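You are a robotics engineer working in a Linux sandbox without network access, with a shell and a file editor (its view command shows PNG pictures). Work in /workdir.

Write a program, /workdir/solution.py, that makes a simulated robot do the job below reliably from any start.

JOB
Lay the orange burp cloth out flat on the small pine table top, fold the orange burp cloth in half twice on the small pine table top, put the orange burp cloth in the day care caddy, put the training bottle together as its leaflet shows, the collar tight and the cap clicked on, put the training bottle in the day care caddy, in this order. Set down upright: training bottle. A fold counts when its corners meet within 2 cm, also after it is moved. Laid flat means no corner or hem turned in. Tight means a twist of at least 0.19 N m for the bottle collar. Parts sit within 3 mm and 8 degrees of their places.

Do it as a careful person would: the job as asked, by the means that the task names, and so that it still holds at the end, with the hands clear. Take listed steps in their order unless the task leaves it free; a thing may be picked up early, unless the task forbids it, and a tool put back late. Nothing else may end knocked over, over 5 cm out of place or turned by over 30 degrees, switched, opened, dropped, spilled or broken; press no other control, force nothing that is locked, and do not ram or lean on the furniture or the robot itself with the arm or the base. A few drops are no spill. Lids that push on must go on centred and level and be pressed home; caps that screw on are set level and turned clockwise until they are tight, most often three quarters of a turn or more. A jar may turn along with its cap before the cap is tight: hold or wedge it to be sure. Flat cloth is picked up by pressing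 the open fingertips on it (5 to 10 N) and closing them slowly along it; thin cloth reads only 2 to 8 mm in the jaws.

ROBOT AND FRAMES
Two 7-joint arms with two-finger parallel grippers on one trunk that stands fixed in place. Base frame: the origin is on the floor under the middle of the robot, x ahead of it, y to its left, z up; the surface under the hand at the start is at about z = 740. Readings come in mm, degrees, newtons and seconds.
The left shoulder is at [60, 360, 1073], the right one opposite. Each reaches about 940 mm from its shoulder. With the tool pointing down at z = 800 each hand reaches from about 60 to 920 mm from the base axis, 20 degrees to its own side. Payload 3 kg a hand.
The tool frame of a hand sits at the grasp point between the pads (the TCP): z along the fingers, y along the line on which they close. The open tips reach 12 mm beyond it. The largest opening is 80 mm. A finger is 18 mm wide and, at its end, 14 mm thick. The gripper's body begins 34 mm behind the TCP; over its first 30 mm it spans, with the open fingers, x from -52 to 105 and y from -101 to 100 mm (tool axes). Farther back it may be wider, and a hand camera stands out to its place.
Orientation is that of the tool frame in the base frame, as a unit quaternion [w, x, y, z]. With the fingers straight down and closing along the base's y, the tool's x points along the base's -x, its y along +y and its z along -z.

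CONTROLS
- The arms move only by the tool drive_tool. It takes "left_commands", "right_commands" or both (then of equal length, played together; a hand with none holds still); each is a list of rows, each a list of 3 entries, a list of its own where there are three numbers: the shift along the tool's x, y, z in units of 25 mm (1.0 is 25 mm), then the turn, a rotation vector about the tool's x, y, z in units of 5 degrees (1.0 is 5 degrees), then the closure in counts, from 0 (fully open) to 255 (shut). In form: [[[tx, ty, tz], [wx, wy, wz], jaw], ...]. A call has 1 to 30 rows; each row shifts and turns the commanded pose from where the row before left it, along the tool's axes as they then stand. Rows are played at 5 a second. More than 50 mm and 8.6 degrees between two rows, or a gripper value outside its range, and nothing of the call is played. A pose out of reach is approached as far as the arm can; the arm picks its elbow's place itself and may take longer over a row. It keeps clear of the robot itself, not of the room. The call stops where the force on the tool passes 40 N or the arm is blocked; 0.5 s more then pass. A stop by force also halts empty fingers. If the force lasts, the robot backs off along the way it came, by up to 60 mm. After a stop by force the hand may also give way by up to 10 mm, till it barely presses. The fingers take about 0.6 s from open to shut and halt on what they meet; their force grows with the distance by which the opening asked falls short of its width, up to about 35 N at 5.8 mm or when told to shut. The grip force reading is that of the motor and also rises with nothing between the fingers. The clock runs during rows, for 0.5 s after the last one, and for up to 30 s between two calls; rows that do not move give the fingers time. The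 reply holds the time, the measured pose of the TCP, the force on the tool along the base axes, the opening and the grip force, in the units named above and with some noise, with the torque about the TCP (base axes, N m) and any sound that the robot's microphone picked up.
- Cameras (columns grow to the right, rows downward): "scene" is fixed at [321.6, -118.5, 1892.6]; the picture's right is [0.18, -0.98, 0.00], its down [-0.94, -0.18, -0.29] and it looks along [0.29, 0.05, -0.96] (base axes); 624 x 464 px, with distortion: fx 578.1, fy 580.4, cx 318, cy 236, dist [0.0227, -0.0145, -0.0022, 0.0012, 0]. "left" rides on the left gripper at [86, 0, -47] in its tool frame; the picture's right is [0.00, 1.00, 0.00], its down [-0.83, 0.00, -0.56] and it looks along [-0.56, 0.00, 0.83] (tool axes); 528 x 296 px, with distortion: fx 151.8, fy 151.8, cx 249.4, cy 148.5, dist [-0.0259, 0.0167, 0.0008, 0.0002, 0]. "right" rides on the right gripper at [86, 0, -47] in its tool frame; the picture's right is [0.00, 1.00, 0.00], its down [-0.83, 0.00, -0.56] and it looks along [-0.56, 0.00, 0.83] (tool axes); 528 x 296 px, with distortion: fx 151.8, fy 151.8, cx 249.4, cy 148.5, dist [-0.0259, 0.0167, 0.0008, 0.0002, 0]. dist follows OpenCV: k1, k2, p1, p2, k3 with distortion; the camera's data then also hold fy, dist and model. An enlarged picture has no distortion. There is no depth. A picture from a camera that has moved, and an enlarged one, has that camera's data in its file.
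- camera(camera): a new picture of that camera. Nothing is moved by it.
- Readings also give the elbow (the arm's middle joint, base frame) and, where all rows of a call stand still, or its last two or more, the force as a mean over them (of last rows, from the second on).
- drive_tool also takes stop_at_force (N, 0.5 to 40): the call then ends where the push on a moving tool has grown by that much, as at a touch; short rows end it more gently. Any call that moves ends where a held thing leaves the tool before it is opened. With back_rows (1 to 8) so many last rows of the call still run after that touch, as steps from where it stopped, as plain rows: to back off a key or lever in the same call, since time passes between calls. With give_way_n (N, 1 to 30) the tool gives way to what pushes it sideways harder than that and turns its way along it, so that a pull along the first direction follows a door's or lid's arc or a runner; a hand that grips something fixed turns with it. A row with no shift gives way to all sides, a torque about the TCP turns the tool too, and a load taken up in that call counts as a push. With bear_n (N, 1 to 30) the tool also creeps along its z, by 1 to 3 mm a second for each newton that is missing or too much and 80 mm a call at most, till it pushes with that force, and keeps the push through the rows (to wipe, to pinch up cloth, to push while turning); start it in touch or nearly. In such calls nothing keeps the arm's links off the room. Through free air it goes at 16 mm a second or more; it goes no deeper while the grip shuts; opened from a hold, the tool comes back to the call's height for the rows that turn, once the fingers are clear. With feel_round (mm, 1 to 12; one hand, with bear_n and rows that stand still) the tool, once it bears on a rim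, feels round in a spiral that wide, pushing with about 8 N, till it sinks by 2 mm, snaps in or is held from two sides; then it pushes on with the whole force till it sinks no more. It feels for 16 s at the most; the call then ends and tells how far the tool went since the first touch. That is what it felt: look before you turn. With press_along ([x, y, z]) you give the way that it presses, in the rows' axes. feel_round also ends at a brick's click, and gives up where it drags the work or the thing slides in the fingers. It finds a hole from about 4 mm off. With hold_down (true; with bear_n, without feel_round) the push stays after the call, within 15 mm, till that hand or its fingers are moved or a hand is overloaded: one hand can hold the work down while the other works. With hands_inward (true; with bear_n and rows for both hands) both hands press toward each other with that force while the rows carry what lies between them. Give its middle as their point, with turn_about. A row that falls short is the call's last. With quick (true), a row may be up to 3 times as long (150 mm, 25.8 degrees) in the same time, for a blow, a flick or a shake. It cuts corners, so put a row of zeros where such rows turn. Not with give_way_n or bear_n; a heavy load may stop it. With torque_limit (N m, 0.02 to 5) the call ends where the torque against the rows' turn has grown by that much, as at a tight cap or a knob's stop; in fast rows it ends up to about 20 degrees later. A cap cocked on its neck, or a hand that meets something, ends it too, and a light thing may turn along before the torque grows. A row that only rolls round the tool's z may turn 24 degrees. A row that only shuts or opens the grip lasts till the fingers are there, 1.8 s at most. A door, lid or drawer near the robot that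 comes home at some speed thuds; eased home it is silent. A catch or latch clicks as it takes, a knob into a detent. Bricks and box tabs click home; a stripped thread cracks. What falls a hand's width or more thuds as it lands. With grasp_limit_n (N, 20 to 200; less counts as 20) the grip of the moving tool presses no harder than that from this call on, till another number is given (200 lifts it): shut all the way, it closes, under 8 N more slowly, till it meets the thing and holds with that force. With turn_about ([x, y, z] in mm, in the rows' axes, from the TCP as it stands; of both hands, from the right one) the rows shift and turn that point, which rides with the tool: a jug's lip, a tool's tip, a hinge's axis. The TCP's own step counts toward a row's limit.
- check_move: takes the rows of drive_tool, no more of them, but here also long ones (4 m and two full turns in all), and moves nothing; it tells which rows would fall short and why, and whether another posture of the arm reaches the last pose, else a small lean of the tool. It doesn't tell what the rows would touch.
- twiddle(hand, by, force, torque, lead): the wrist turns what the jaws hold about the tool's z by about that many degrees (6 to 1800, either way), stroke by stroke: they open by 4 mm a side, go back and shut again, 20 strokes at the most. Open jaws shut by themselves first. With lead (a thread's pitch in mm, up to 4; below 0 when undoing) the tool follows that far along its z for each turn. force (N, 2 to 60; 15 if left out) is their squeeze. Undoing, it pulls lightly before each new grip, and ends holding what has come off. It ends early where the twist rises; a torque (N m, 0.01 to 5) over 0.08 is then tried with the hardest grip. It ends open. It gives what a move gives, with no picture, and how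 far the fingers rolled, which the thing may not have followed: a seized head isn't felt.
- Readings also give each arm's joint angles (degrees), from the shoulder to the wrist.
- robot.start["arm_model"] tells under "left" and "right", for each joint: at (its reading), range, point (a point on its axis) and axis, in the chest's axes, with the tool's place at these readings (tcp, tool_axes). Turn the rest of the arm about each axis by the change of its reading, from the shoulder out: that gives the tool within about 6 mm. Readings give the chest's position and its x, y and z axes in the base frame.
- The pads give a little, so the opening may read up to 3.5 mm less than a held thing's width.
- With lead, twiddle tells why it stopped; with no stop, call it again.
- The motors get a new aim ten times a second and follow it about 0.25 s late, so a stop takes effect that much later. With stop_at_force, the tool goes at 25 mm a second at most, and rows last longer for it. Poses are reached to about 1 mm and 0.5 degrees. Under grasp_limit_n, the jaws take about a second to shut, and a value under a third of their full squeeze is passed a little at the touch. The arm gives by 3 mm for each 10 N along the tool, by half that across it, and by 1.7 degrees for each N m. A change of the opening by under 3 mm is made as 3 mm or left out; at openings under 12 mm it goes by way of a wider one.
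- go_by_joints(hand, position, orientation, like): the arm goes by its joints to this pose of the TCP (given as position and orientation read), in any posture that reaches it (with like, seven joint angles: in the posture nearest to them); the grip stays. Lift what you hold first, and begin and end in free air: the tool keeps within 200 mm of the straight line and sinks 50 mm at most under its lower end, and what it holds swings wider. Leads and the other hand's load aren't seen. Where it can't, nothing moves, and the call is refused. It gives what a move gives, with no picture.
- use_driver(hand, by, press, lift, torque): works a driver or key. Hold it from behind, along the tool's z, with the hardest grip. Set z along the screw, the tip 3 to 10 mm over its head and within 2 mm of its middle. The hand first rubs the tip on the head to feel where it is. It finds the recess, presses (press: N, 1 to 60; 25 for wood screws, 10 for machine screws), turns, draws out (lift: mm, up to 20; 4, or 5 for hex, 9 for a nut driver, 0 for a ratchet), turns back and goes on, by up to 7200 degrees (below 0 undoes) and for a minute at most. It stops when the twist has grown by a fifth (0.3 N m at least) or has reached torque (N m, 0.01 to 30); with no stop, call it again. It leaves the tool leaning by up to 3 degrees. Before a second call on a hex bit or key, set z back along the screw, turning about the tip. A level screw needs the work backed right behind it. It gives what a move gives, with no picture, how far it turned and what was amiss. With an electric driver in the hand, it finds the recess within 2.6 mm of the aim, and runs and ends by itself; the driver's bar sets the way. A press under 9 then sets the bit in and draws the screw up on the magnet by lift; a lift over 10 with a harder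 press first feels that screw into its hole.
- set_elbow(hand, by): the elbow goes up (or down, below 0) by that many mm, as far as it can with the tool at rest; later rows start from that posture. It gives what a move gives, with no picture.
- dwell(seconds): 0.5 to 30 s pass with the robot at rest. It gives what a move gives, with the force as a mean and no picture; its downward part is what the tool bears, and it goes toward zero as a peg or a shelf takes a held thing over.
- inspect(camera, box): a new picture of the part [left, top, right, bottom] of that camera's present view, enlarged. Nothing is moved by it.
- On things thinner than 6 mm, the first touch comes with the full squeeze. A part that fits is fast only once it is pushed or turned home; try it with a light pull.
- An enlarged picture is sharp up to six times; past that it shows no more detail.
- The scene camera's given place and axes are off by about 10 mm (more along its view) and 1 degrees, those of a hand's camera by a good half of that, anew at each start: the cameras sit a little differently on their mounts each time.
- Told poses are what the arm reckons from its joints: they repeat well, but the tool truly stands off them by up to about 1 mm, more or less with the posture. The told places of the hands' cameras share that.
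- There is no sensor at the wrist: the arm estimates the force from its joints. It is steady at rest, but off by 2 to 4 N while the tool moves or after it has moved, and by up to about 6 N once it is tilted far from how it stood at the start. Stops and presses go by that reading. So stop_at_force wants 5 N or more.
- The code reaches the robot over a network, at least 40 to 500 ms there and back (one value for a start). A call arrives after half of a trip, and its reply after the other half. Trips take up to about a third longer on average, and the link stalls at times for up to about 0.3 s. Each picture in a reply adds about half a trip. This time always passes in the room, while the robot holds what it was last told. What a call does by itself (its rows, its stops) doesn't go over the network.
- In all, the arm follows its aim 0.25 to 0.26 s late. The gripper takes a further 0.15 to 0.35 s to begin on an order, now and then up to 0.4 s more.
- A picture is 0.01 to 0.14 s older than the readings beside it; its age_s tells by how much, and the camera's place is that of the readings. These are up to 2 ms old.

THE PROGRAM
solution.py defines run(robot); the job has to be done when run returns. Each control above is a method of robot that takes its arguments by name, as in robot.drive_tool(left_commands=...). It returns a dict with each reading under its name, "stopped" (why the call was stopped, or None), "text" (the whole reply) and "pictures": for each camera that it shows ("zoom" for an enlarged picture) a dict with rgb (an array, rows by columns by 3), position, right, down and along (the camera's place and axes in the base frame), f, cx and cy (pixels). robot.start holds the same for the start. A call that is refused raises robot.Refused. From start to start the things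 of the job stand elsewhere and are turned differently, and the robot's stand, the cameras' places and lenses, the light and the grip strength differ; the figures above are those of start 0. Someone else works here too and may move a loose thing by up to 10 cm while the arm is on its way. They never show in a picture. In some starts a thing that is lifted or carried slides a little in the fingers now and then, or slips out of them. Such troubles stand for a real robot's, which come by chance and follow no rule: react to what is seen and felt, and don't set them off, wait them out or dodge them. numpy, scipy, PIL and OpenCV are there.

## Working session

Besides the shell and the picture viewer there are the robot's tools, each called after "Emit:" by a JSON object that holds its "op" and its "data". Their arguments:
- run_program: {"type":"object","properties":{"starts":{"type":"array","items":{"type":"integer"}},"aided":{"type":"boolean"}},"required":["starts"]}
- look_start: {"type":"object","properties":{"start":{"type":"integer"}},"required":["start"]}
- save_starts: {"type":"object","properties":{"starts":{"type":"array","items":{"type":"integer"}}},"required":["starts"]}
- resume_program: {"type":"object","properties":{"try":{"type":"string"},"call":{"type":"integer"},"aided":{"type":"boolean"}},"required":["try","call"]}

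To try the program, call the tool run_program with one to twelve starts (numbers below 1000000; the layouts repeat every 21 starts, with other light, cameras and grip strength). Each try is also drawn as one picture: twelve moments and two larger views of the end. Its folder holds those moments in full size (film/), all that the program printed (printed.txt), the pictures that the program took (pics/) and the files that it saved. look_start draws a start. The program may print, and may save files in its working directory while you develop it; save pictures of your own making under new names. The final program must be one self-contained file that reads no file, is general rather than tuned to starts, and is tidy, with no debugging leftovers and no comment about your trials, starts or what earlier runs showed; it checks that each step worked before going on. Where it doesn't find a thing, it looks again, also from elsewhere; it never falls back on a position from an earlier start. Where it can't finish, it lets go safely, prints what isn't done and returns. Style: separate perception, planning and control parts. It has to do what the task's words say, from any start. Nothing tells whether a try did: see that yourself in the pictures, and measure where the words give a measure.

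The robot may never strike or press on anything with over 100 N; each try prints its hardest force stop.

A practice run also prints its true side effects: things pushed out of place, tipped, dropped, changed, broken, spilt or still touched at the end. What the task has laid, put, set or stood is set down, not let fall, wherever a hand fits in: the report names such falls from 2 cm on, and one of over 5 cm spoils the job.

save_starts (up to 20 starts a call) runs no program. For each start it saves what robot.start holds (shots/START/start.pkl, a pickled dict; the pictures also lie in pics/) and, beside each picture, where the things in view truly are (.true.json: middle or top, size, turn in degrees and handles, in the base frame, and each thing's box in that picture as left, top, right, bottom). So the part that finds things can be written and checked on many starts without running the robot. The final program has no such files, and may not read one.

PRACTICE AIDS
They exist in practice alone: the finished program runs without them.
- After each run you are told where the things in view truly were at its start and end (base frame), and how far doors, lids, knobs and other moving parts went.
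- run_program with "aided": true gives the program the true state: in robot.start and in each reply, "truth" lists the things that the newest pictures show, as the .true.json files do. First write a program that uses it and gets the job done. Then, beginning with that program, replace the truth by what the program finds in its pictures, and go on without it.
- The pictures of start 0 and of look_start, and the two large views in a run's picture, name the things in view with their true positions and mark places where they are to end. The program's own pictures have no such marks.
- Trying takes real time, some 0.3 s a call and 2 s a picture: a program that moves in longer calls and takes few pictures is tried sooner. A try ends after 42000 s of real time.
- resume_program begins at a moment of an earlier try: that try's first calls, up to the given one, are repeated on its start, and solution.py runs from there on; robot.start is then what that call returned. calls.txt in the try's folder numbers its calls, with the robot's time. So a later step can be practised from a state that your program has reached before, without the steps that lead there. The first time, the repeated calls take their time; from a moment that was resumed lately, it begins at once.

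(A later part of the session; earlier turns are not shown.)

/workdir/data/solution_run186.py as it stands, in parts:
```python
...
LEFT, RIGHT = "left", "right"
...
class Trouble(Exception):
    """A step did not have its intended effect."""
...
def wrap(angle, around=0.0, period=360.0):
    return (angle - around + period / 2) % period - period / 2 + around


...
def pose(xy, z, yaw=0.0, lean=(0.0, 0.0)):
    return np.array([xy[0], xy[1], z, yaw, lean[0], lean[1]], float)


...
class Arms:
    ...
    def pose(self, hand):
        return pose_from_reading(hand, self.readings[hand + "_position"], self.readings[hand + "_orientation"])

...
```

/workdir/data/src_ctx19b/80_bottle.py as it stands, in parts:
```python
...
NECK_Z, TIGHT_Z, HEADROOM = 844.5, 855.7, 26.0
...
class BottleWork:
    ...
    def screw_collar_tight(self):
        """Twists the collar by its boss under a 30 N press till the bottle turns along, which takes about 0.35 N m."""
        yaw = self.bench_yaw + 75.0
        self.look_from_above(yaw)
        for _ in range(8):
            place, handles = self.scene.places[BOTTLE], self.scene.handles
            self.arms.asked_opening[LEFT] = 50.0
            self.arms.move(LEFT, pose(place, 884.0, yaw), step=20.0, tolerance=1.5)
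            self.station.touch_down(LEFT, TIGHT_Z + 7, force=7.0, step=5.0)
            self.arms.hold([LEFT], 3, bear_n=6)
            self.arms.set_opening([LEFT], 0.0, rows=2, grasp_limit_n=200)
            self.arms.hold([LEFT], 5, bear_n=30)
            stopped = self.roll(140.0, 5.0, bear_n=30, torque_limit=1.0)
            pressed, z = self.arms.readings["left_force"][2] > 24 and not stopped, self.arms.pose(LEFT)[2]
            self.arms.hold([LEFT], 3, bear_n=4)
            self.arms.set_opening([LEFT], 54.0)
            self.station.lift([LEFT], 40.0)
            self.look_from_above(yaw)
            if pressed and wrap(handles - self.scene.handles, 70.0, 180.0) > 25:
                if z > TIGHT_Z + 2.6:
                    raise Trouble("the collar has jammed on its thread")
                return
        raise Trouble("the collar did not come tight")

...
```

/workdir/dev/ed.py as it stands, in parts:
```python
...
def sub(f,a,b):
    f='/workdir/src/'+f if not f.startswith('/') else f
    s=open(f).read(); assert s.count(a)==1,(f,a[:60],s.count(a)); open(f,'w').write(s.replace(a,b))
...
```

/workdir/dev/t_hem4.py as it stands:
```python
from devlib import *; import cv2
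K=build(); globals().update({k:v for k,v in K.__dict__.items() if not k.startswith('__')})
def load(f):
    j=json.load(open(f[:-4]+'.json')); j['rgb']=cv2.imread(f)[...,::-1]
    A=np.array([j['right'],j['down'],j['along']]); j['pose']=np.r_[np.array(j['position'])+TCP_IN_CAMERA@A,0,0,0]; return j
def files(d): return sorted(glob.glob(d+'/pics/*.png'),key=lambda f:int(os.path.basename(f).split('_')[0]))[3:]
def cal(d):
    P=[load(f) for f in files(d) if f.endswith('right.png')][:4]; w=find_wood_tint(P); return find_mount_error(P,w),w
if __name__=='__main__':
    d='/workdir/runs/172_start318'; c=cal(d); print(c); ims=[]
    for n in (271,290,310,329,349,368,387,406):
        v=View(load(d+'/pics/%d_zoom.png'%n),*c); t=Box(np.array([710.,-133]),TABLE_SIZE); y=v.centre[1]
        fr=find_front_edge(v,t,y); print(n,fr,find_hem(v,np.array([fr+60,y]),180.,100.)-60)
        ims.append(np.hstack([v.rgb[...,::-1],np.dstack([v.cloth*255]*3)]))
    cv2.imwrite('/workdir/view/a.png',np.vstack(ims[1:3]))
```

```bash
cd /workdir; cat src/10_base.py src/20_control.py src/60_station.py src/90_run.py
```

```text
"""Fold the burp cloth, assemble the training bottle and pack both into the day care caddy.

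Millimetres, degrees and newtons in the base frame throughout. A hand's pose is the vector
(x, y, z, yaw, lean_x, lean_y): the fingers point down, are turned by yaw about the vertical,
and the wrist then leans toward (lean_x, lean_y) by that vector's length.
"""
from contextlib import suppress
from dataclasses import dataclass, replace
from functools import cached_property, partial
from itertools import combinations, islice, product, takewhile

import cv2
import numpy as np
from scipy import ndimage, optimize
from scipy.spatial.transform import Rotation

LEFT, RIGHT = "left", "right"
OTHER = {LEFT: RIGHT, RIGHT: LEFT}
TABLE_Z = 740.0
TIP = 12.0
FULL_OPENING = 80.0
SHOULDER = {LEFT: np.array([60.0, 360.0, 1073.0]), RIGHT: np.array([60.0, -360.0, 1073.0])}
CAMERA_ON_TOOL = np.array([86.0, 0.0, -47.0])
CAMERA_AXES = np.array([[0.0, 1.0, 0.0], [-0.827, 0.0, -0.562], [-0.562, 0.0, 0.827]])
TCP_IN_CAMERA = np.array([0.0, 44.7, 87.2])
PADS_IN_CAMERA, PAD_SPACING = np.array([-0.3, 42.2, 85.9]), 87.6
BEYOND_FINGERS, WHOLE_PICTURE = 0.26, 2.0


class Trouble(Exception):
    """A step did not have its intended effect."""


class Dropped(Trouble):
    """What a hand held has slipped out of it."""


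# ======================================================================================
# Geometry
# ======================================================================================

def unit(vector):
    return np.asarray(vector, float) / np.linalg.norm(vector)


def heading(angle):
    return np.array([np.cos(np.radians(angle)), np.sin(np.radians(angle))])


def bearing(vector):
    return np.degrees(np.arctan2(vector[1], vector[0]))


def wrap(angle, around=0.0, period=360.0):
    return (angle - around + period / 2) % period - period / 2 + around


def turned(points, angle):
    """Level points (..., 2) turned about the origin."""
    cos, sin = heading(angle)
    return np.asarray(points, float) @ np.array([[cos, sin], [-sin, cos]])


def pose(xy, z, yaw=0.0, lean=(0.0, 0.0)):
    return np.array([xy[0], xy[1], z, yaw, lean[0], lean[1]], float)


def shifted(start, dx=0.0, dy=0.0, dz=0.0):
    return start + np.array([dx, dy, dz, 0.0, 0.0, 0.0])


def at_height(start, z):
    return shifted(start, dz=z - start[2])


def leaning(lean):
    return Rotation.from_rotvec([-lean[1], lean[0], 0.0], degrees=True).as_matrix()


def tool_axes(hand_pose):
    """The tool's x, y and z axes as columns."""
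    turn = Rotation.from_euler("z", hand_pose[3], degrees=True).as_matrix()
    return leaning(hand_pose[4:6]) @ turn @ np.diag([-1.0, 1.0, -1.0])


def middle_yaw(hand, xy):
    """The middle of the wrist's range of turn when the hand is over xy."""
    return bearing(np.asarray(xy)[:2] - SHOULDER[hand][:2]) + (45.0 if hand == RIGHT else -45.0)


def pose_from_reading(hand, position, quaternion):
    axes = Rotation.from_quat(np.roll(quaternion, -1)).as_matrix()
    up = -axes[:, 2]
    lean = np.degrees(np.arctan2(np.hypot(up[0], up[1]), up[2])) * heading(bearing(up))
    yaw = bearing(-(leaning(lean).T @ axes)[:, 0])
    return pose(position, position[2], wrap(yaw, middle_yaw(hand, position)), lean)


def camera_over(target, distance, yaw, tilt):
    """The pose that puts the hand camera straight over target, the tool tilted to bring it into view."""
    result = pose(target, 0.0, yaw, tilt * heading(yaw))
    result[:3] = np.asarray(target, float) + [0.0, 0.0, distance] - tool_axes(result) @ CAMERA_ON_TOOL
    return result


def tool_points(model, angles):
    """The TCP and a point on each of the tool's axes, in the chest's frame, at these joint angles."""
    points = np.vstack([model["tcp"], model["tcp"] + 100 * np.array(model["tool_axes"])])
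    for angle, at, axis, point in reversed(list(zip(angles, model["at"], model["axis"], model["point"]))):
        points = Rotation.from_rotvec(np.multiply(axis, angle - at), degrees=True).apply(points - point) + point
    return points


def twisted_posture(model, angles, twist):
    """The joint angles that keep the tool in place and have the third joint as near to twist as they can."""
    low, high = np.transpose(model["range"])
    start = tool_points(model, angles)
    guess = np.clip(angles + (twist - angles[2]) * np.array([-1, 0, 1, 0, 0, 0, 0]), low + 3, high - 3)
    return optimize.least_squares(lambda trial: np.r_[(tool_points(model, trial) - start).ravel(), trial[2] - twist],
                                  guess, bounds=(low + 2, high - 2)).x.tolist()


# ======================================================================================
# Control
# ======================================================================================

class Arms:
    """Drives the hands through poses and keeps the latest readings."""

    ROWS_PER_CALL = 30

    def __init__(self, robot):
        self.robot = robot
        self.readings = dict(robot.start)
        self.asked_opening = {LEFT: FULL_OPENING, RIGHT: FULL_OPENING}

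    def pose(self, hand):
        return pose_from_reading(hand, self.readings[hand + "_position"], self.readings[hand + "_orientation"])

    def opening(self, hand):
        return self.readings[hand + "_width"]

    @staticmethod
    def command(shift, turn, opening):
        return [(np.asarray(shift) / 25).tolist(), (np.asarray(turn) / 5).tolist(),
                float(np.clip(255 * (1 - opening / FULL_OPENING), 0, 255))]

    def drive(self, steps, **options):
        """Plays steps, hand -> [(shift, turn, opening)] in the tool's axes; returns why it stopped, or None."""
        for first in range(0, len(next(iter(steps.values()))), self.ROWS_PER_CALL):
            commands = {}
            for hand, rows in steps.items():
                rows = rows[first:first + self.ROWS_PER_CALL]
                commands[hand + "_commands"] = [self.command(*row) for row in rows]
                self.asked_opening[hand] = rows[-1][2]
            self.readings.update(self.robot.drive_tool(**commands, **options))
            if "left the tool" in (self.readings["stopped"] or ""):
                raise Dropped("something slipped out of a hand")
            if self.readings["stopped"]:
                return self.readings["stopped"]
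        return None

    def steps_along(self, hand, track, openings=None):
        track = [self.pose(hand), *track]
        axes = [tool_axes(p) for p in track]
        return [(axes[i].T @ (track[i + 1][:3] - track[i][:3]),
                 Rotation.from_matrix(axes[i].T @ axes[i + 1]).as_rotvec(degrees=True),
                 self.asked_opening[hand] if openings is None else openings[i])
                for i in range(len(track) - 1)]

    def can_follow(self, hand, track):
        track = track[::-(1 + (len(track) - 1) // self.ROWS_PER_CALL)][::-1]
        rows = [self.command(*step) for step in self.steps_along(hand, track)]
        return "fall short" not in self.robot.check_move(**{hand + "_commands": rows})["text"]

    def follow(self, tracks, openings=None, **options):
        """Plays one row for each pose of the tracks, hand -> [pose]."""
        return self.drive({hand: self.steps_along(hand, track, openings) for hand, track in tracks.items()}, **options)

    def try_move(self, ways, step=40.0, turn=8.0, rest=0, **options):
        """Moves the hands together along straight lines through their waypoints, hand -> [pose]."""
        tracks = {hand: [self.pose(hand)] for hand in ways}
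        for goals in zip(*ways.values()):
            changes = [goal - track[-1] for goal, track in zip(goals, tracks.values())]
            count = int(np.ceil(max(max(np.linalg.norm(c[:3]) / step, (abs(c[3]) + np.hypot(*c[4:])) / turn, 1)
                                    for c in changes)))
            for change, track in zip(changes, tracks.values()):
                track.extend([track[-1] + change * i / count for i in range(1, count + 1)])
        return self.follow({hand: track[1:] + track[-1:] * rest for hand, track in tracks.items()}, **options)

    def is_at(self, goals, tolerance):
        misses = [self.pose(hand) - goal for hand, goal in goals.items()]
        return all(np.linalg.norm(miss[:3]) < tolerance and np.linalg.norm(miss[3:]) < tolerance + 1 for miss in misses)

    def move_together(self, goals, step=40.0, tolerance=3.0, **options):
        """Moves the hands straight to their goals, hand -> pose; raises Trouble if they stay well short of them."""
        for attempt in range(3):
            damping = 0.4 if attempt and self.is_at(goals, 4.0) else 0.0
            ways = {hand: [goal + damping * (self.pose(hand) - goal)] for hand, goal in goals.items()}
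            stopped = self.try_move(ways, step, **options)
            if self.is_at(goals, tolerance) or (stopped and "reach" not in stopped):
                break
        if not self.is_at(goals, 4.0):
            raise Trouble(f"a hand did not get where it was sent ({stopped or 'out of reach'})")

    def move(self, hand, goal, step=40.0, **options):
        self.move_together({hand: goal}, step, **options)

    def take_posture(self, hand, readings, like):
        """Goes to the pose of these readings in the posture nearest to like, if the arm can."""
        with suppress(self.robot.Refused):
            self.readings.update(self.robot.go_by_joints(hand=hand, position=readings[hand + "_position"],
                                                         orientation=readings[hand + "_orientation"], like=like))

    def straighten(self, hand, twist=-5.0):
        """Undoes, high in the air, the twist that the upper arm gathers and that swings the elbow out."""
        angles = self.readings[hand + "_joint angles"]
        if self.pose(hand)[2] > 930 and abs(angles[2] - twist) > 8:
            self.take_posture(hand, self.readings, twisted_posture(self.robot.start["arm_model"][hand], angles, twist))

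    def hold(self, hands, rows, **options):
        """Rows that stand still, e.g. to let a press build up."""
        return self.drive({h: [((0, 0, 0), (0, 0, 0), self.asked_opening[h])] * rows for h in hands}, **options)

    def set_opening(self, hands, opening, rows=1, **options):
        return self.drive({h: [((0, 0, 0), (0, 0, 0), opening)] * rows for h in hands}, **options)


# ======================================================================================
# The job: looking around and moving about
# ======================================================================================

class Station:
    """The robot at its table, with what it knows of the scene."""

    def __init__(self, robot):
        self.arms = Arms(robot)
        self.eyes = Eyes(robot, self.arms)
        self.scene = None
        self.load = {LEFT: None, RIGHT: None}

    def travel(self, hand, goal, opening=None):
        """Takes a hand to goal past everything on the table; slowly if it carries a part."""
        load, start = self.load[hand], self.arms.pose(hand)
        step = 14.0 if load else 40.0
        boxes = hand_boxes(max(self.arms.opening(hand), opening or 0.0), load)
        route = []
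        if load and start[2] < TABLE_Z + GRIPS[load].height + 2 * CARRY_HEIGHT:
            route = plan_low_carry(self.scene, hand, start, goal, boxes, load)
        route += plan_route(self.scene, hand, [start, *route][-1], goal, boxes, [load])
        if opening is not None:
            self.arms.asked_opening[hand] = opening
        for waypoint in route[:-1]:
            if not self.arms.is_at({hand: waypoint}, 3.0):
                if hand == RIGHT:
                    self.arms.straighten(RIGHT)
                self.arms.move(hand, waypoint, step=step)
        if hand == RIGHT:
            self.arms.straighten(RIGHT)
        self.arms.move(hand, goal, step=step)

    def rest(self, *hands):
        for hand in hands:
            if np.linalg.norm(self.arms.pose(hand) - REST[hand]) > 10:
                self.travel(hand, REST[hand])
                self.arms.straighten(hand)

    def look_down(self, hand, camera_xy, distance, yaw, tilt, *window):
        self.travel(hand, plan_lookout(hand, camera_xy, distance, yaw, tilt), FULL_OPENING)
        return self.eyes.look(hand, *window)

    def calibrate(self):
        """Learns both hand cameras; returns the views taken for that."""
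        hands, pictures = {LEFT: 210.0, RIGHT: -190.0}, {LEFT: [], RIGHT: []}
        self.arms.move_together({hand: pose(self.arms.pose(hand), SAFE_Z) for hand in hands})
        for yaw, tilt in ((0, 22), (-55, 22), (0, 0), (55, 22)):
            self.arms.move_together({hand: camera_over([470.0, y, TABLE_Z], 390.0, yaw, tilt)
                                     for hand, y in hands.items()}, rest=1)
            for hand in hands:
                pictures[hand].append(self.eyes.picture(hand))
        return [view for hand in hands for view in self.eyes.calibrate(hand, pictures[hand])]

    def survey(self):
        views = self.calibrate()
        self.arms.move(LEFT, REST[LEFT])
        table = self.search("table", find_table, views, [(540, -100), (400, 0)], 390.0, 15.0)
        x, y = max(table.low[0] + 130, 440.0), table.centre[1]
        leaflet = self.search("leaflet", lambda seen: find_leaflet(seen[-1:], table), [],
                              [(x, y), (x + 60, y + 60), (x, y - 80)], 390.0, 0.0)
        self.scene = Scene(table, Box(table.centre, np.zeros(2)), leaflet, {})
        self.locate_caddy()
        self.rest(RIGHT)
        self.locate_parts(PARTS)

    def search(self, name, finder, views, lookouts, distance, tilt):
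        """Runs finder on the views at hand, then with more that the right hand takes from high up."""
        for lookout in [None] * bool(views) + lookouts:
            if lookout is not None:
                self.arms.try_move({RIGHT: [camera_over([*lookout, TABLE_Z], distance, 0.0, tilt)]}, rest=1)
                views = views + [self.eyes.look(RIGHT)]
            found = finder(views)
            if found is not None:
                return found
        raise Trouble(f"the {name} was not found")

    def locate_caddy(self):
        table = self.scene.table
        for along, across in ((200, 170), (140, 260), (260, 240)):
            view = self.look_down(RIGHT, np.maximum(table.low + [along, across], [480, -420]), 390.0, 0.0, 22.0)
            caddy = find_caddy([view], table)
            if caddy is not None:
                self.scene.caddy = caddy
                return
        raise Trouble("the caddy was not found")

    def look_into_caddy(self):
        """The cloth as it lies in the caddy."""
        caddy = self.scene.caddy
        for along in (0.3, 0.0, 0.5):
            view = self.look_down(RIGHT, caddy.point(along, 0), 300.0, 90.0, 22.0, caddy.centre, CADDY_SIZE / 2 + 10)
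            cloth = find_cloth(view, caddy.centre, CADDY_SIZE / 2 + 10, {}, CADDY_FLOOR_Z + 6)
            if cloth is not None and caddy.distance(cloth.outline).max() < 0:
                return cloth
        raise Trouble("the cloth does not lie in the caddy")

    def look_across(self, lookouts, distance, half, target=None):
        """Views from over the lookouts, each by the hand on that side, of a target or of what lies under them."""
        views = []
        for lookout in lookouts:
            hand = hand_for(lookout)
            self.rest(OTHER[hand])
            views.append(self.look_down(hand, lookout, distance, REST[hand][3], 20.0,
                                        lookout if target is None else target, half, (TABLE_Z, TABLE_Z + 30)))
        self.rest(RIGHT)
        return views

    def scan_table(self, *first):
        """Views from any lookouts that are to come first, then of the table's left part from other sides each time."""
        offsets = (((170, -170), (340, -170)), ((120, -20), (400, -40)), ((150, -450), (300, -450)))
        for lookouts in (*first, *(self.scene.table.corners[3] + offsets)):
            yield self.look_across(lookouts, 400.0, np.array([280, 240]))

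    def locate_parts(self, parts):
        """Finds upright parts on the table."""
        missing = list(parts)
        for views in self.scan_table():
            missing = [part for part in missing if not self.note_part(views, part, *self.scene.parts_area, 0.3)]
            if not missing:
                return
        raise Trouble(f"the {missing[0].name} was not found standing on the table")

    def find_fallen(self, part):
        """Looks for a part that is not where it was and notes its place; returns how it lies, or None if it stands."""
        marks = [(BELLY, TABLE_Z), (CAP, SEAT_Z[CAP])] if part is WHOLE else [(part, TABLE_Z)]
        table, lost_at = self.scene.table, self.scene.places[part]
        grid = Grid(*((table.low, table.high) if part is WHOLE else self.scene.parts_area), 4.0)
        allowed = partial(self.scene.could_stand, part)
        preference = allowed(grid.xy) * 500 / (500 + np.linalg.norm(grid.xy - lost_at, axis=2))
        for overview in self.scan_table([lost_at]):
            for _ in range(2):
                near, strength = find_patch(overview, marks[-1][0].colour, grid, preference)
                if strength < 0.1:
                    break
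                lookouts = near + [(0, 0), (140 if near[0] < 480 else -140, 0), (-20, 90)]
                views = self.look_across(lookouts, 330.0, 35 + 0.8 * part.height, near)
                if self.note_part(views, part, near - 60, near + 61, 0.65):
                    return None
                lie, match = find_lie(views, part, marks, near, allowed)
                if match > 0.2 and (lie.tilt > 5 or lie.foot[2] > TABLE_Z + 10):
                    self.scene.places[part] = lie.on_axis(part.height / 2)[:2]
                    return lie
                if self.note_part(views, part, near - 60, near + 61, 0.3):
                    return None
                preference[np.linalg.norm(grid.xy - near, axis=2) < 50] = 0
        raise Trouble(f"the {part.name} was not found on the table")

    def note_part(self, views, part, low, high, least, lowest=BEYOND_FINGERS):
        """Notes where a part stands if the views show it well enough between these corners; returns whether they do."""
        scene, marks = self.scene, self.scene.marks(part)
        place, score = find_upright(views, marks, low, high, lowest, partial(scene.could_stand, part))
        against_white = part is BOTTLE and place[1] > scene.table.high[1] - 50
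        if score < (0.6 * least if against_white or marks[0][0] is not part else least):
            return False
        scene.places[part] = place
        if scene.ring_z(part):
            scene.handles = find_handles(views, place, scene.ring_z(part))
        return True

    def sight(self, hand, part):
        """Looks at a part's place from where the hand is; returns whether it stands there, and notes just where."""
        place = self.scene.places[part]
        view = self.eyes.look(hand, place, 62.0, (TABLE_Z, TABLE_Z + part.height))
        return self.note_part([view], part, place - 20, place + 21, 0.3, WHOLE_PICTURE)

    def touch_down(self, hand, lowest, force=5.0, step=1.5):
        """Lowers a hand till it touches something or its TCP is at lowest; returns whether it touched."""
        goal = at_height(self.arms.pose(hand), lowest)
        return self.arms.try_move({hand: [goal]}, step=step, stop_at_force=force) is not None

    def lift(self, hands, by, step=30.0):
        """Takes the push off slowly, then goes straight up."""
        poses = {hand: self.arms.pose(hand) for hand in hands}
        self.arms.try_move({hand: [shifted(p, dz=10)] for hand, p in poses.items()}, step=5.0)
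        self.arms.try_move({hand: [shifted(p, dz=by)] for hand, p in poses.items()}, step=step)

    def lift_to(self, hand, z):
        self.lift([hand], max(10.0, z - self.arms.pose(hand)[2]))

    def let_go(self):
        """Sets down whatever the hands hold and takes them clear."""
        for hand in (LEFT, RIGHT):
            with suppress(Trouble):
                if self.arms.asked_opening[hand] == 0 and self.arms.opening(hand) > 0.6:
                    self.touch_down(hand, TABLE_Z + TIP + 5, force=6.0, step=5.0)
                    self.arms.set_opening([hand], min(self.arms.opening(hand) + 20, FULL_OPENING))
            with suppress(Trouble):
                self.load[hand] = None
                self.lift_to(hand, 980.0)
                if self.scene:
                    self.rest(hand)


# ======================================================================================
# The job
# ======================================================================================

STEPS = ("lay the cloth out flat", "fold the cloth in half twice", "put the cloth in the caddy",
         "put the bottle together", "put the bottle in the caddy")


def do_job(station, done):
    """Does the steps in their order and adds each one to done once it has been seen to have worked."""
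    station.survey()
    cloth, bottle = ClothWork(station), BottleWork(station)
    bottle.clear_cloth_zone()
    for step, action in zip(STEPS, (cloth.lay_flat, cloth.fold, cloth.pack, bottle.assemble, bottle.pack)):
        action()
        done.append(step)
    station.rest(LEFT, RIGHT)


def run(robot):
    station, done = Station(robot), []
    try:
        do_job(station, done)
    except (Trouble, robot.Refused) as trouble:
        with suppress(robot.Refused):
            station.let_go()
        print(f"Stopped: {trouble}.")
    left = [step for step in STEPS if step not in done]
    print("Not done: " + "; ".join(left) + "." if left else "The job is done.")
```

```bash
cd /workdir; cat dev/use.sh; ls dev | head -100; cat dev/peek.py 2>/dev/null; ls -d */ ; ls runs 2>/dev/null | tail -15
```

```text
#!/bin/bash
# use.sh NAME: point solution.py at a dev module; use.sh final: build the self-contained file
if [ "$1" = final ]; then cat /workdir/src/*.py > /workdir/solution.py; else printf "import sys; sys.path.insert(0,'/workdir/dev')\nfrom $1 import run\n" > /workdir/solution.py; fi
__pycache__
asm.py
bench.py
bl.sh
cl.py
cl.sh
clothonly.py
clothx.py
collect.py
devlib.py
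drawn.py
drawn2.py
drawn3.py
e1.py
e2.py
e3.py
e4.py
e5.py
e6.py
ed.py
edge.py
elbow.py
emu.py
f1rel.py
f1stat.py
f2.py
flatpics.py
foldpics.py
folds.sh
fs.py
fs2.py
fs3.py
last.sh
layouts.py
lib0.py
low.py
mont.py
paths.txt
peek.py
pic_at.py
plot.py
q.py
queue.json
quiet.txt
rel.py
results.txt
sheet.py
show.sh
slip.py
sp.sh
st.sh
t_arm.py
t_cal.py
t_cloth.py
t_col.py
t_edge.py
t_hem.py
t_hem2.py
t_hem3.py
t_hem4.py
t_hem5.py
t_hem6.py
t_hem7.py
t_hem8.py
t_hem9.py
t_lie.py
t_look.py
t_near.py
t_over.py
t_pad.py
t_plan.py
t_prof.py
t_prof2.py
t_scene.py
t_sit.py
t_sit2.py
t_top.py
t_true.py
t_up.py
t_w.py
top.py
use.sh
wall.py
whole.py
wrap.py
x1.py
x2.py
from wrap import *
import wrap
from PIL import Image
def run(robot):
    R=setup(robot); s=robot.start
    res({k:s[k] for k in s if k.endswith(('_position','_width','_force','stopped')) and 'chest' not in k})
    P=[Image.fromarray(R.camera(camera=c)['pictures'][c]['rgb']) for c in('right','left')]
    snap(None,200); P.append(Image.fromarray(R.last['pictures']['zoom']['rgb'])); res(cloth_truth())
    W=Image.new('RGB',(1600,340))
    for i,im in enumerate(P): im.thumbnail((530,338)); W.paste(im,(i*530,0))
    W.save('/workdir/view/peek_%s.png'%os.path.basename(os.getcwd())[:3])
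data/
dev/
pics/
runs/
shots/
src/
start0/
view/
185_start349
185_start350
185_start351
186_start352
186_start353
186_start354
186_start355
186_start356
186_start357
186_start358
186_start359
186_start360
186_start361
186_start362
186_start363
```

```bash
cd /workdir; dev/use.sh peek; sed -n 425,490p runs/186_start356/calls.txt | cut -c1-200; ls runs/186_start356; cat dev/drawn3.py dev/foldpics.py
```

```text
425 665.6 s drive_tool
426 668.1 s drive_tool
427 670.9 s drive_tool
428 673.5 s drive_tool
429 674.3 s drive_tool
430 674.4 s inspect
431 675.7 s drive_tool
432 678.7 s drive_tool
433 680.3 s drive_tool
434 681.5 s drive_tool
435 687.1 s drive_tool
436 688.1 s drive_tool
437 689.3 s drive_tool
438 690.3 s drive_tool
439 691.3 s drive_tool
440 692.1 s drive_tool
441 698.6 s drive_tool
442 699.4 s drive_tool
443 699.5 s inspect
444 701.0 s drive_tool
445 702.6 s drive_tool
446 703.8 s drive_tool
447 705.7 s drive_tool
448 707.3 s drive_tool
449 713.5 s drive_tool
450 714.8 s drive_tool
451 716.0 s drive_tool
452 717.0 s drive_tool
453 718.0 s drive_tool
454 719.0 s drive_tool
455 723.3 s drive_tool
456 724.1 s drive_tool
457 724.2 s inspect
458 725.6 s drive_tool
459 727.4 s drive_tool
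460 728.6 s drive_tool
461 730.5 s drive_tool
462 732.1 s drive_tool
463 738.4 s drive_tool
464 739.5 s drive_tool
465 740.8 s drive_tool
466 741.8 s drive_tool
467 742.8 s drive_tool
468 743.8 s drive_tool
469 748.1 s drive_tool
470 749.0 s drive_tool
471 749.1 s inspect
472 750.7 s drive_tool
473 752.3 s drive_tool
474 753.5 s drive_tool
475 755.5 s drive_tool
476 757.1 s drive_tool
477 763.3 s drive_tool
478 764.5 s drive_tool
479 765.7 s drive_tool
480 766.7 s drive_tool
481 767.5 s drive_tool
482 768.5 s drive_tool
483 772.8 s drive_tool
484 773.7 s drive_tool
485 773.8 s inspect
486 774.9 s drive_tool
487 775.7 s drive_tool
488 778.3 s drive_tool
489 779.5 s drive_tool
490 780.5 s drive_tool
calls.txt
film
film.png
pics
printed.txt
solution.py
from foldpics import *; import re
END={352:(-330,-333,-338,-332),353:(-286,-287,-290,-283),354:(-332,-334,-335,-331),355:(-335,-337,-337,-332),356:(-383,-387,-385,-379),357:(-338,-339,-337,-334),358:(-337,-339,-329,-331),359:(-282,-283,-285,-282),360:(-387,-395,-388,-384),361:(-283,-282,-289,-284),362:(-328,-326,-347,-340),363:(-335,-341,-335,-331)}
rows=[]
for d in sorted(glob.glob('/workdir/runs/18[56]_*')):
    F,i=stages(d); c=cal(d); v0=View(load(F[i-2]),*c); cl=find_cloth(v0,v0.centre[:2],np.array([260,125.]),{}); v=View(load(F[i]),*c); k=cl.corners[1]
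    dr=60-find_hem(v,k+[-60,14],0.,20.); side=30-find_hem(v,k+[-dr-14,30],-90.,20.); side0=30-find_hem(v0,k+[-14,30],-90.,20.)
    s='%s d %.1f side %.1f (%.1f) yaw %.1f dy %.0f'%(d[-3:],dr,side,side0,cl.box.yaw,k[1]-cl.corners[0,1])
    if os.path.exists(d+'/steps.log'):
        L=open(d+'/steps.log').read().split('\n'); e=[i for i,l in enumerate(L) if re.match(r'\d+ fold_again',l)][0]; b=[i for i in range(e) if re.match(r'\d+ scoop ',L[i])][-1]
        T=lambda l:np.array(json.loads(re.search(r'TRUE (\[\[.*?\]\])',l).group(1))); fc=lambda a,b:T([l for l in L[a:b] if 'find_cloth' in l][-1])
        B,A,E=fc(0,b),fc(b,e),fc(e,None); end=-(E[2:,1].mean()-E[:2,1].mean())
        s+=' true %.1f fold err %.1f'%((A-B)[:2,1].mean(),A[2:,1].mean()-A[:2,1].mean())
    else: E=np.array(END[int(d[-3:])]); end=-(E[2:].mean()-E[:2].mean())
    print(s,'end %.1f'%end); rows.append((dr,side,k[1]-cl.corners[0,1],end))
A=np.array(rows); np.set_printoptions(precision=2)
for cols in ([],[1],[0],[0,1],[0,1,2]):
    X=np.c_[np.ones(len(A)),A[:,cols]]; w=np.linalg.lstsq(X,A[:,3],rcond=None)[0]; print(cols,w,(A[:,3]-X@w).std().round(2))
from t_hem4 import *
from PIL import Image,ImageDraw
def tcp(f):
    j=json.load(open(f[:-4]+'.json')); A=np.array([j['right'],j['down'],j['along']]); return np.array(j['position'])+TCP_IN_CAMERA@A
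def stages(d):
    F=files(d); i=[k for k,f in enumerate(F) if f.endswith('zoom.png') and abs(tcp(f)[2]-842)<5 and tcp(f)[1]<20 and abs(json.load(open(f[:-4]+'.json'))['right'][0])>0.95][0]
    return F,i
if __name__=='__main__':
    F,i=stages('/workdir/runs/'+sys.argv[1]); sel=F[i+int(sys.argv[2]):i+int(sys.argv[3])]
    W=Image.new('RGB',(1600,225*((len(sel)+3)//4)))
    for k,f in enumerate(sel):
        im=Image.open(f).resize((398,223)); ImageDraw.Draw(im).text((3,3),os.path.basename(f),fill=(0,0,255)); W.paste(im,(k%4*400,k//4*225))
    W.save('/workdir/view/a.png')
```

Emit:
{"op": "resume_program", "data": {"try": "186_start356", "call": 477, "aided": true}}

```text
start 356: the program ran to its end; ended at 764 s after 4 calls; force stops 0; side effects: tb collar is still touched; picture: runs/187_start356/film.png
truly, at the start (base frame, mm): orange burp cloth middle [495.0, -149.0, 751.0], its own corners [[394.0, -242.0, 741.0], [629.0, -319.0, 744.0], [597.0, -52.0, 741.0], [361.0, 22.0, 742.0]], 61% lying open; small pine table top top [660.0, -132.0, 740.0], turned 90.0 degrees; day caddy top [520.0, -445.0, 744.0], turned -90.0 degrees; training bottle middle [530.0, 114.0, 789.0], turned 40.0 degrees; name band middle [636.0, 302.0, 749.0], turned -3.0 degrees; handle ring middle [411.0, 173.0, 757.0], turned 125.0 degrees; air vent middle [464.0, 328.0, 751.0], turned 32.0 degrees; bottle nipple middle [535.0, 223.0, 758.0], turned 61.0 degrees; bottle collar middle [640.0, 193.0, 752.0], turned 113.0 degrees; travel cap middle [796.0, 252.0, 761.0], turned 17.0 degrees; day care caddy middle [520.0, -445.0, 770.0], turned -90.0 degrees; chocolate chip blondie middle [560.0, 433.0, 754.0], turned -93.0 degrees; bottle leaflet middle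 [848.0, -186.0, 873.0], turned -99.0 degrees; lemon bar middle [450.0, 433.0, 754.0], turned -89.0 degrees; small baking sheet middle [505.0, 470.0, 746.0], turned -90.0 degrees; raspberry bar middle [560.0, 508.0, 754.0], turned -91.0 degrees
truly, at the end (base frame, mm): orange burp cloth middle [529.0, -443.0, 747.0], its own corners [[439.0, -383.0, 745.0], [436.0, -387.0, 745.0], [442.0, -385.0, 747.0], [437.0, -379.0, 746.0]], 26% lying open; small pine table top top [660.0, -132.0, 740.0], turned 90.0 degrees; day caddy top [520.0, -445.0, 744.0], turned -90.0 degrees; training bottle middle [491.0, 2.0, 789.0], turned -133.0 degrees; name band middle [491.0, 2.0, 754.0], turned 0.0 degrees; handle ring middle [491.0, 2.0, 835.0], turned -88.0 degrees; bottle nipple middle [491.0, 1.0, 859.0], turned -125.0 degrees; bottle collar middle [491.0, 2.0, 838.0], turned -96.0 degrees; travel cap middle [796.0, 252.0, 761.0], turned 17.0 degrees; day care caddy middle [520.0, -445.0, 770.0], turned -90.0 degrees; bottle leaflet middle [848.0, -186.0, 873.0], turned -99.0 degrees; lemon bar middle [450.0, 433.0, 754.0], turned -89.0 degrees; chocolate chip blondie middle [560.0, 433.0, 754.0], turned -93.0 degrees
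truly, parts that move: brown pizza box inner wall turns from 90 (shut) to 0 (open) degrees: -0 at the start, -0 to -0 on the way, -0 at the end
```

```bash
cd /workdir; tail -3 dev/results.txt | cut -c1-600
```

```text
184 TRUE [[453,-251,741],[686,-256,741],[684,123,741],[444,120,741]] top 762 0.87 gaps [233, 240, 447]
187 {'stopped': None, 'left_position': [491.0, 2.0, 859.1], 'left_force': [-0.5, -0.4, 29.7], 'left_width': 43.4, 'left_grasp_force': 44.3, 'right_position': [569.5, -320.6, 1090.3], 'right_force': [0.2, -0.6, 0.2], 'right_width': 79.8, 'right_grasp_force': 0.0}
187 TRUE [[439,-383,745],[436,-387,745],[442,-385,747],[437,-379,746]] top 759 0.26 gaps [5, 8, 8]
```

View /workdir/view/peek_187.png

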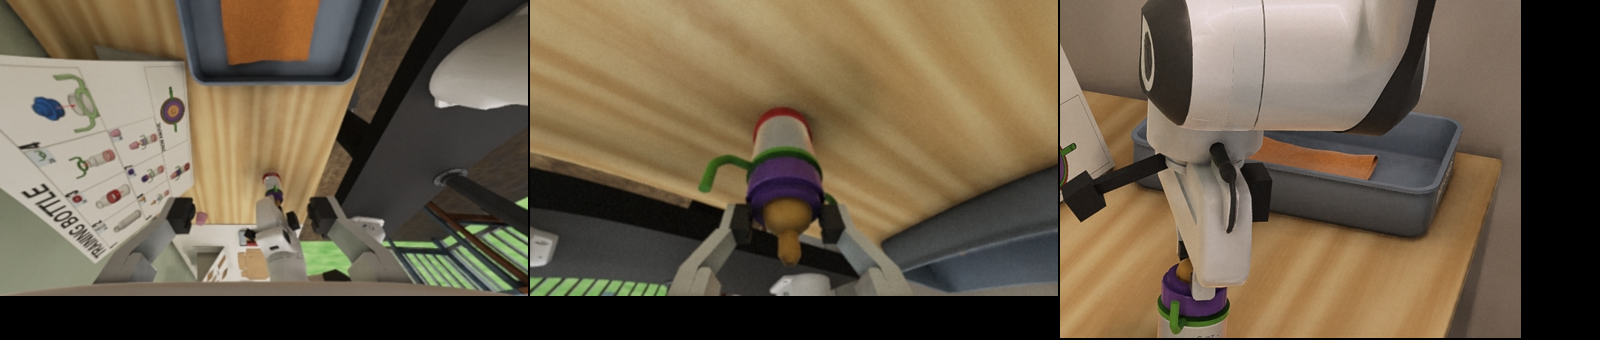

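Emit:
{"op": "resume_program", "data": {"try": "186_start356", "call": 463, "aided": true}}

```text
start 356: the program ran to its end; ended at 739 s after 4 calls; force stops 0; side effects: tb collar is still touched; picture: runs/188_start356/film.png
truly, at the start (base frame, mm): orange burp cloth middle [495.0, -149.0, 751.0], its own corners [[394.0, -242.0, 741.0], [629.0, -319.0, 744.0], [597.0, -52.0, 741.0], [361.0, 22.0, 742.0]], 61% lying open; small pine table top top [660.0, -132.0, 740.0], turned 90.0 degrees; day caddy top [520.0, -445.0, 744.0], turned -90.0 degrees; training bottle middle [530.0, 114.0, 789.0], turned 40.0 degrees; name band middle [636.0, 302.0, 749.0], turned -3.0 degrees; handle ring middle [411.0, 173.0, 757.0], turned 125.0 degrees; air vent middle [464.0, 328.0, 751.0], turned 32.0 degrees; bottle nipple middle [535.0, 223.0, 758.0], turned 61.0 degrees; bottle collar middle [640.0, 193.0, 752.0], turned 113.0 degrees; travel cap middle [796.0, 252.0, 761.0], turned 17.0 degrees; day care caddy middle [520.0, -445.0, 770.0], turned -90.0 degrees; chocolate chip blondie middle [560.0, 433.0, 754.0], turned -93.0 degrees; bottle leaflet middle [848.0, -186.0, 873.0], turned -99.0 degrees; lemon bar middle [450.0, 433.0, 754.0], turned -89.0 degrees; small baking sheet middle [505.0, 470.0, 746.0], turned -90.0 degrees; raspberry bar middle [560.0, 508.0, 754.0], turned -91.0 degrees
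truly, at the end (base frame, mm): orange burp cloth middle [529.0, -443.0, 747.0], its own corners [[439.0, -383.0, 745.0], [436.0, -387.0, 745.0], [442.0, -385.0, 747.0], [437.0, -379.0, 746.0]], 26% lying open; small pine table top top [660.0, -132.0, 740.0], turned 90.0 degrees; day caddy top [520.0, -445.0, 744.0], turned -90.0 degrees; training bottle middle [491.0, 1.0, 789.0], turned 2.0 degrees; name band middle [490.0, 2.0, 754.0], turned 136.0 degrees; handle ring middle [491.0, 2.0, 835.0], turned 47.0 degrees; bottle nipple middle [491.0, 1.0, 859.0], turned 11.0 degrees; bottle collar middle [491.0, 1.0, 837.0], turned 44.0 degrees; travel cap middle [796.0, 252.0, 761.0], turned 17.0 degrees; day care caddy middle [520.0, -445.0, 770.0], turned -90.0 degrees; bottle leaflet middle [848.0, -186.0, 873.0], turned -99.0 degrees; lemon bar middle [450.0, 433.0, 754.0], turned -89.0 degrees; chocolate chip blondie middle [560.0, 433.0, 754.0], turned -93.0 degrees
truly, parts that move: brown pizza box inner wall turns from 90 (shut) to 0 (open) degrees: -0 at the start, -0 to -0 on the way, -0 at the end
```

Emit:
{"op": "resume_program", "data": {"try": "186_start356", "call": 474, "aided": true}}

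```text
start 356: the program ran to its end; ended at 754 s after 4 calls; force stops 0; side effects: none; picture: runs/189_start356/film.png
truly, at the start (base frame, mm): orange burp cloth middle [495.0, -149.0, 751.0], its own corners [[394.0, -242.0, 741.0], [629.0, -319.0, 744.0], [597.0, -52.0, 741.0], [361.0, 22.0, 742.0]], 61% lying open; small pine table top top [660.0, -132.0, 740.0], turned 90.0 degrees; day caddy top [520.0, -445.0, 744.0], turned -90.0 degrees; training bottle middle [530.0, 114.0, 789.0], turned 40.0 degrees; name band middle [636.0, 302.0, 749.0], turned -3.0 degrees; handle ring middle [411.0, 173.0, 757.0], turned 125.0 degrees; air vent middle [464.0, 328.0, 751.0], turned 32.0 degrees; bottle nipple middle [535.0, 223.0, 758.0], turned 61.0 degrees; bottle collar middle [640.0, 193.0, 752.0], turned 113.0 degrees; travel cap middle [796.0, 252.0, 761.0], turned 17.0 degrees; day care caddy middle [520.0, -445.0, 770.0], turned -90.0 degrees; chocolate chip blondie middle [560.0, 433.0, 754.0], turned -93.0 degrees; bottle leaflet middle [848.0, -186.0, 873.0], turned -99.0 degrees; lemon bar middle [450.0, 433.0, 754.0], turned -89.0 degrees; small baking sheet middle [505.0, 470.0, 746.0], turned -90.0 degrees; raspberry bar middle [560.0, 508.0, 754.0], turned -91.0 degrees
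truly, at the end (base frame, mm): orange burp cloth middle [529.0, -443.0, 747.0], its own corners [[439.0, -383.0, 745.0], [436.0, -387.0, 745.0], [442.0, -385.0, 747.0], [437.0, -379.0, 746.0]], 26% lying open; small pine table top top [660.0, -132.0, 740.0], turned 90.0 degrees; day caddy top [520.0, -445.0, 744.0], turned -90.0 degrees; training bottle middle [489.0, 3.0, 789.0], turned 2.0 degrees; name band middle [488.0, 3.0, 754.0], turned 136.0 degrees; handle ring middle [489.0, 3.0, 835.0], turned 47.0 degrees; bottle nipple middle [489.0, 3.0, 859.0], turned 10.0 degrees; bottle collar middle [489.0, 3.0, 838.0], turned 44.0 degrees; travel cap middle [796.0, 252.0, 761.0], turned 17.0 degrees; day care caddy middle [520.0, -445.0, 770.0], turned -90.0 degrees; bottle leaflet middle [848.0, -186.0, 873.0], turned -99.0 degrees; lemon bar middle [450.0, 433.0, 754.0], turned -89.0 degrees; chocolate chip blondie middle [560.0, 433.0, 754.0], turned -93.0 degrees
```

```bash
cd /workdir; tail -4 dev/results.txt | cut -c1-600
```

```text
188 {'stopped': None, 'left_position': [490.1, 1.5, 856.0], 'left_force': [-1.3, -1.0, 27.6], 'left_width': 42.4, 'left_grasp_force': 42.6, 'right_position': [569.5, -320.6, 1090.2], 'right_force': [0.5, -0.9, -0.3], 'right_width': 79.8, 'right_grasp_force': 0.0}
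188 TRUE [[439,-383,745],[436,-387,745],[442,-385,747],[437,-379,746]] top 759 0.26 gaps [5, 8, 8]
189 {'stopped': None, 'left_position': [489.1, 4.4, 860.0], 'left_force': [0.1, -1.2, 2.5], 'left_width': 49.4, 'left_grasp_force': 0.1, 'right_position': [569.9, -320.7, 1089.8], 'right_force': [0.1, -0.8, 0.7], 'right_width': 79.8, 'right_grasp_force': 0.2}
189 TRUE [[439,-383,745],[436,-387,745],[442,-385,747],[437,-379,746]] top 759 0.26 gaps [5, 8, 8]
```

```bash
cd /workdir/dev; cat > /tmp/e.py <<'E'
from ed import *
sub('80_bottle.py','''        """Twists the collar by its boss under a 30 N press till the bottle turns along, which takes about 0.35 N m."""
        yaw = self.bench_yaw + 75.0
''','''        """Twists the collar by its boss under a 30 N press till the bottle turns along, which takes about 0.35 N m.

        A collar that has jammed on its thread never lets the fingertips down to their height on a tight one.
        """
        yaw, lowest = self.bench_yaw + 75.0, np.inf
''')
sub('80_bottle.py','''            pressed, z = self.arms.readings["left_force"][2] > 24 and not stopped, self.arms.pose(LEFT)[2]
''','''            pressed = self.arms.readings["left_force"][2] > 24 and not stopped
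            lowest = min(lowest, self.arms.pose(LEFT)[2])
''')
sub('80_bottle.py','''            if pressed and wrap(handles - self.scene.handles, 70.0, 180.0) > 25:
                if z > TIGHT_Z + 2.6:
                    raise Trouble("the collar has jammed on its thread")
                return
''','''            if pressed and wrap(handles - self.scene.handles, 70.0, 180.0) > 25 and lowest < TIGHT_Z + 2.6:
                return
''')
E
PYTHONPATH=. python /tmp/e.py; cd ..; dev/use.sh final
cd dev; sed -i 's/^    F,i=stages(d); c=cal(d);/    try: F,i=stages(d)\n    except IndexError: print(d,"no pause"); continue\n    c=cal(d);/' drawn3.py; timeout 550 python drawn3.py
```

```text
333 d 5.2 side -3.2 (-3.7) yaw -0.8 dy 1 true 0.0 fold err -4.5 end -2.5
341 d 10.0 side -9.8 (-7.7) yaw 0.0 dy 11 true -1.0 fold err 4.5 end 6.0
/workdir/runs/185_start344 no pause
345 d 6.1 side -6.5 (-5.5) yaw -0.4 dy 6 true -1.5 fold err 3.0 end 3.0
346 d 9.5 side -10.5 (-8.4) yaw 0.6 dy 14 true -1.0 fold err 2.5 end 2.0
347 d 4.3 side -3.9 (-2.5) yaw -0.4 dy 3 true -1.0 fold err 2.0 end 3.5
348 d -0.3 side -2.9 (-2.1) yaw 0.9 dy 7 true 0.0 fold err -2.5 end -1.5
349 d 6.0 side -9.0 (-6.9) yaw 0.5 dy 11 true -1.5 fold err 4.0 end 5.5
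350 d 3.5 side -6.3 (-3.9) yaw -0.5 dy 1 true -1.5 fold err -0.5 end -0.0
351 d 5.0 side -8.9 (-5.3) yaw -0.8 dy -1 true -1.0 fold err -3.0 end -2.5
/workdir/runs/186_start352 no pause
353 d 4.7 side -7.2 (-4.1) yaw 0.0 dy 6 end -0.0
354 d 6.4 side -4.1 (-2.8) yaw 0.0 dy 6 end -0.0
355 d 6.6 side -6.9 (-4.4) yaw -0.2 dy 4 end -1.5
356 d 4.4 side -4.1 (-3.2) yaw -1.0 dy -3 end -3.0
357 d 0.4 side -3.4 (-2.2) yaw 1.2 dy 9 end -3.0
/workdir/runs/186_start358 no pause
359 d 5.9 side -6.0 (-5.9) yaw -0.2 dy 9 end 1.0
360 d 2.6 side -6.0 (-4.0) yaw -1.6 dy -7 end -5.0
361 d 5.1 side -5.1 (-3.7) yaw -0.3 dy 4 end 4.0
362 d 7.9 side -7.7 (-3.3) yaw 1.6 dy 22 end 16.5
363 d 3.4 side -3.5 (-2.6) yaw -1.5 dy -5 end -5.0
[] [0.92] 4.86
[1] [-4.81 -0.95] 4.35
[0] [-4.66  1.1 ] 3.99
[0, 1] [-5.08  1.   -0.15] 3.99
[0, 1, 2] [-3.57  0.53  0.14  0.51] 2.65
```

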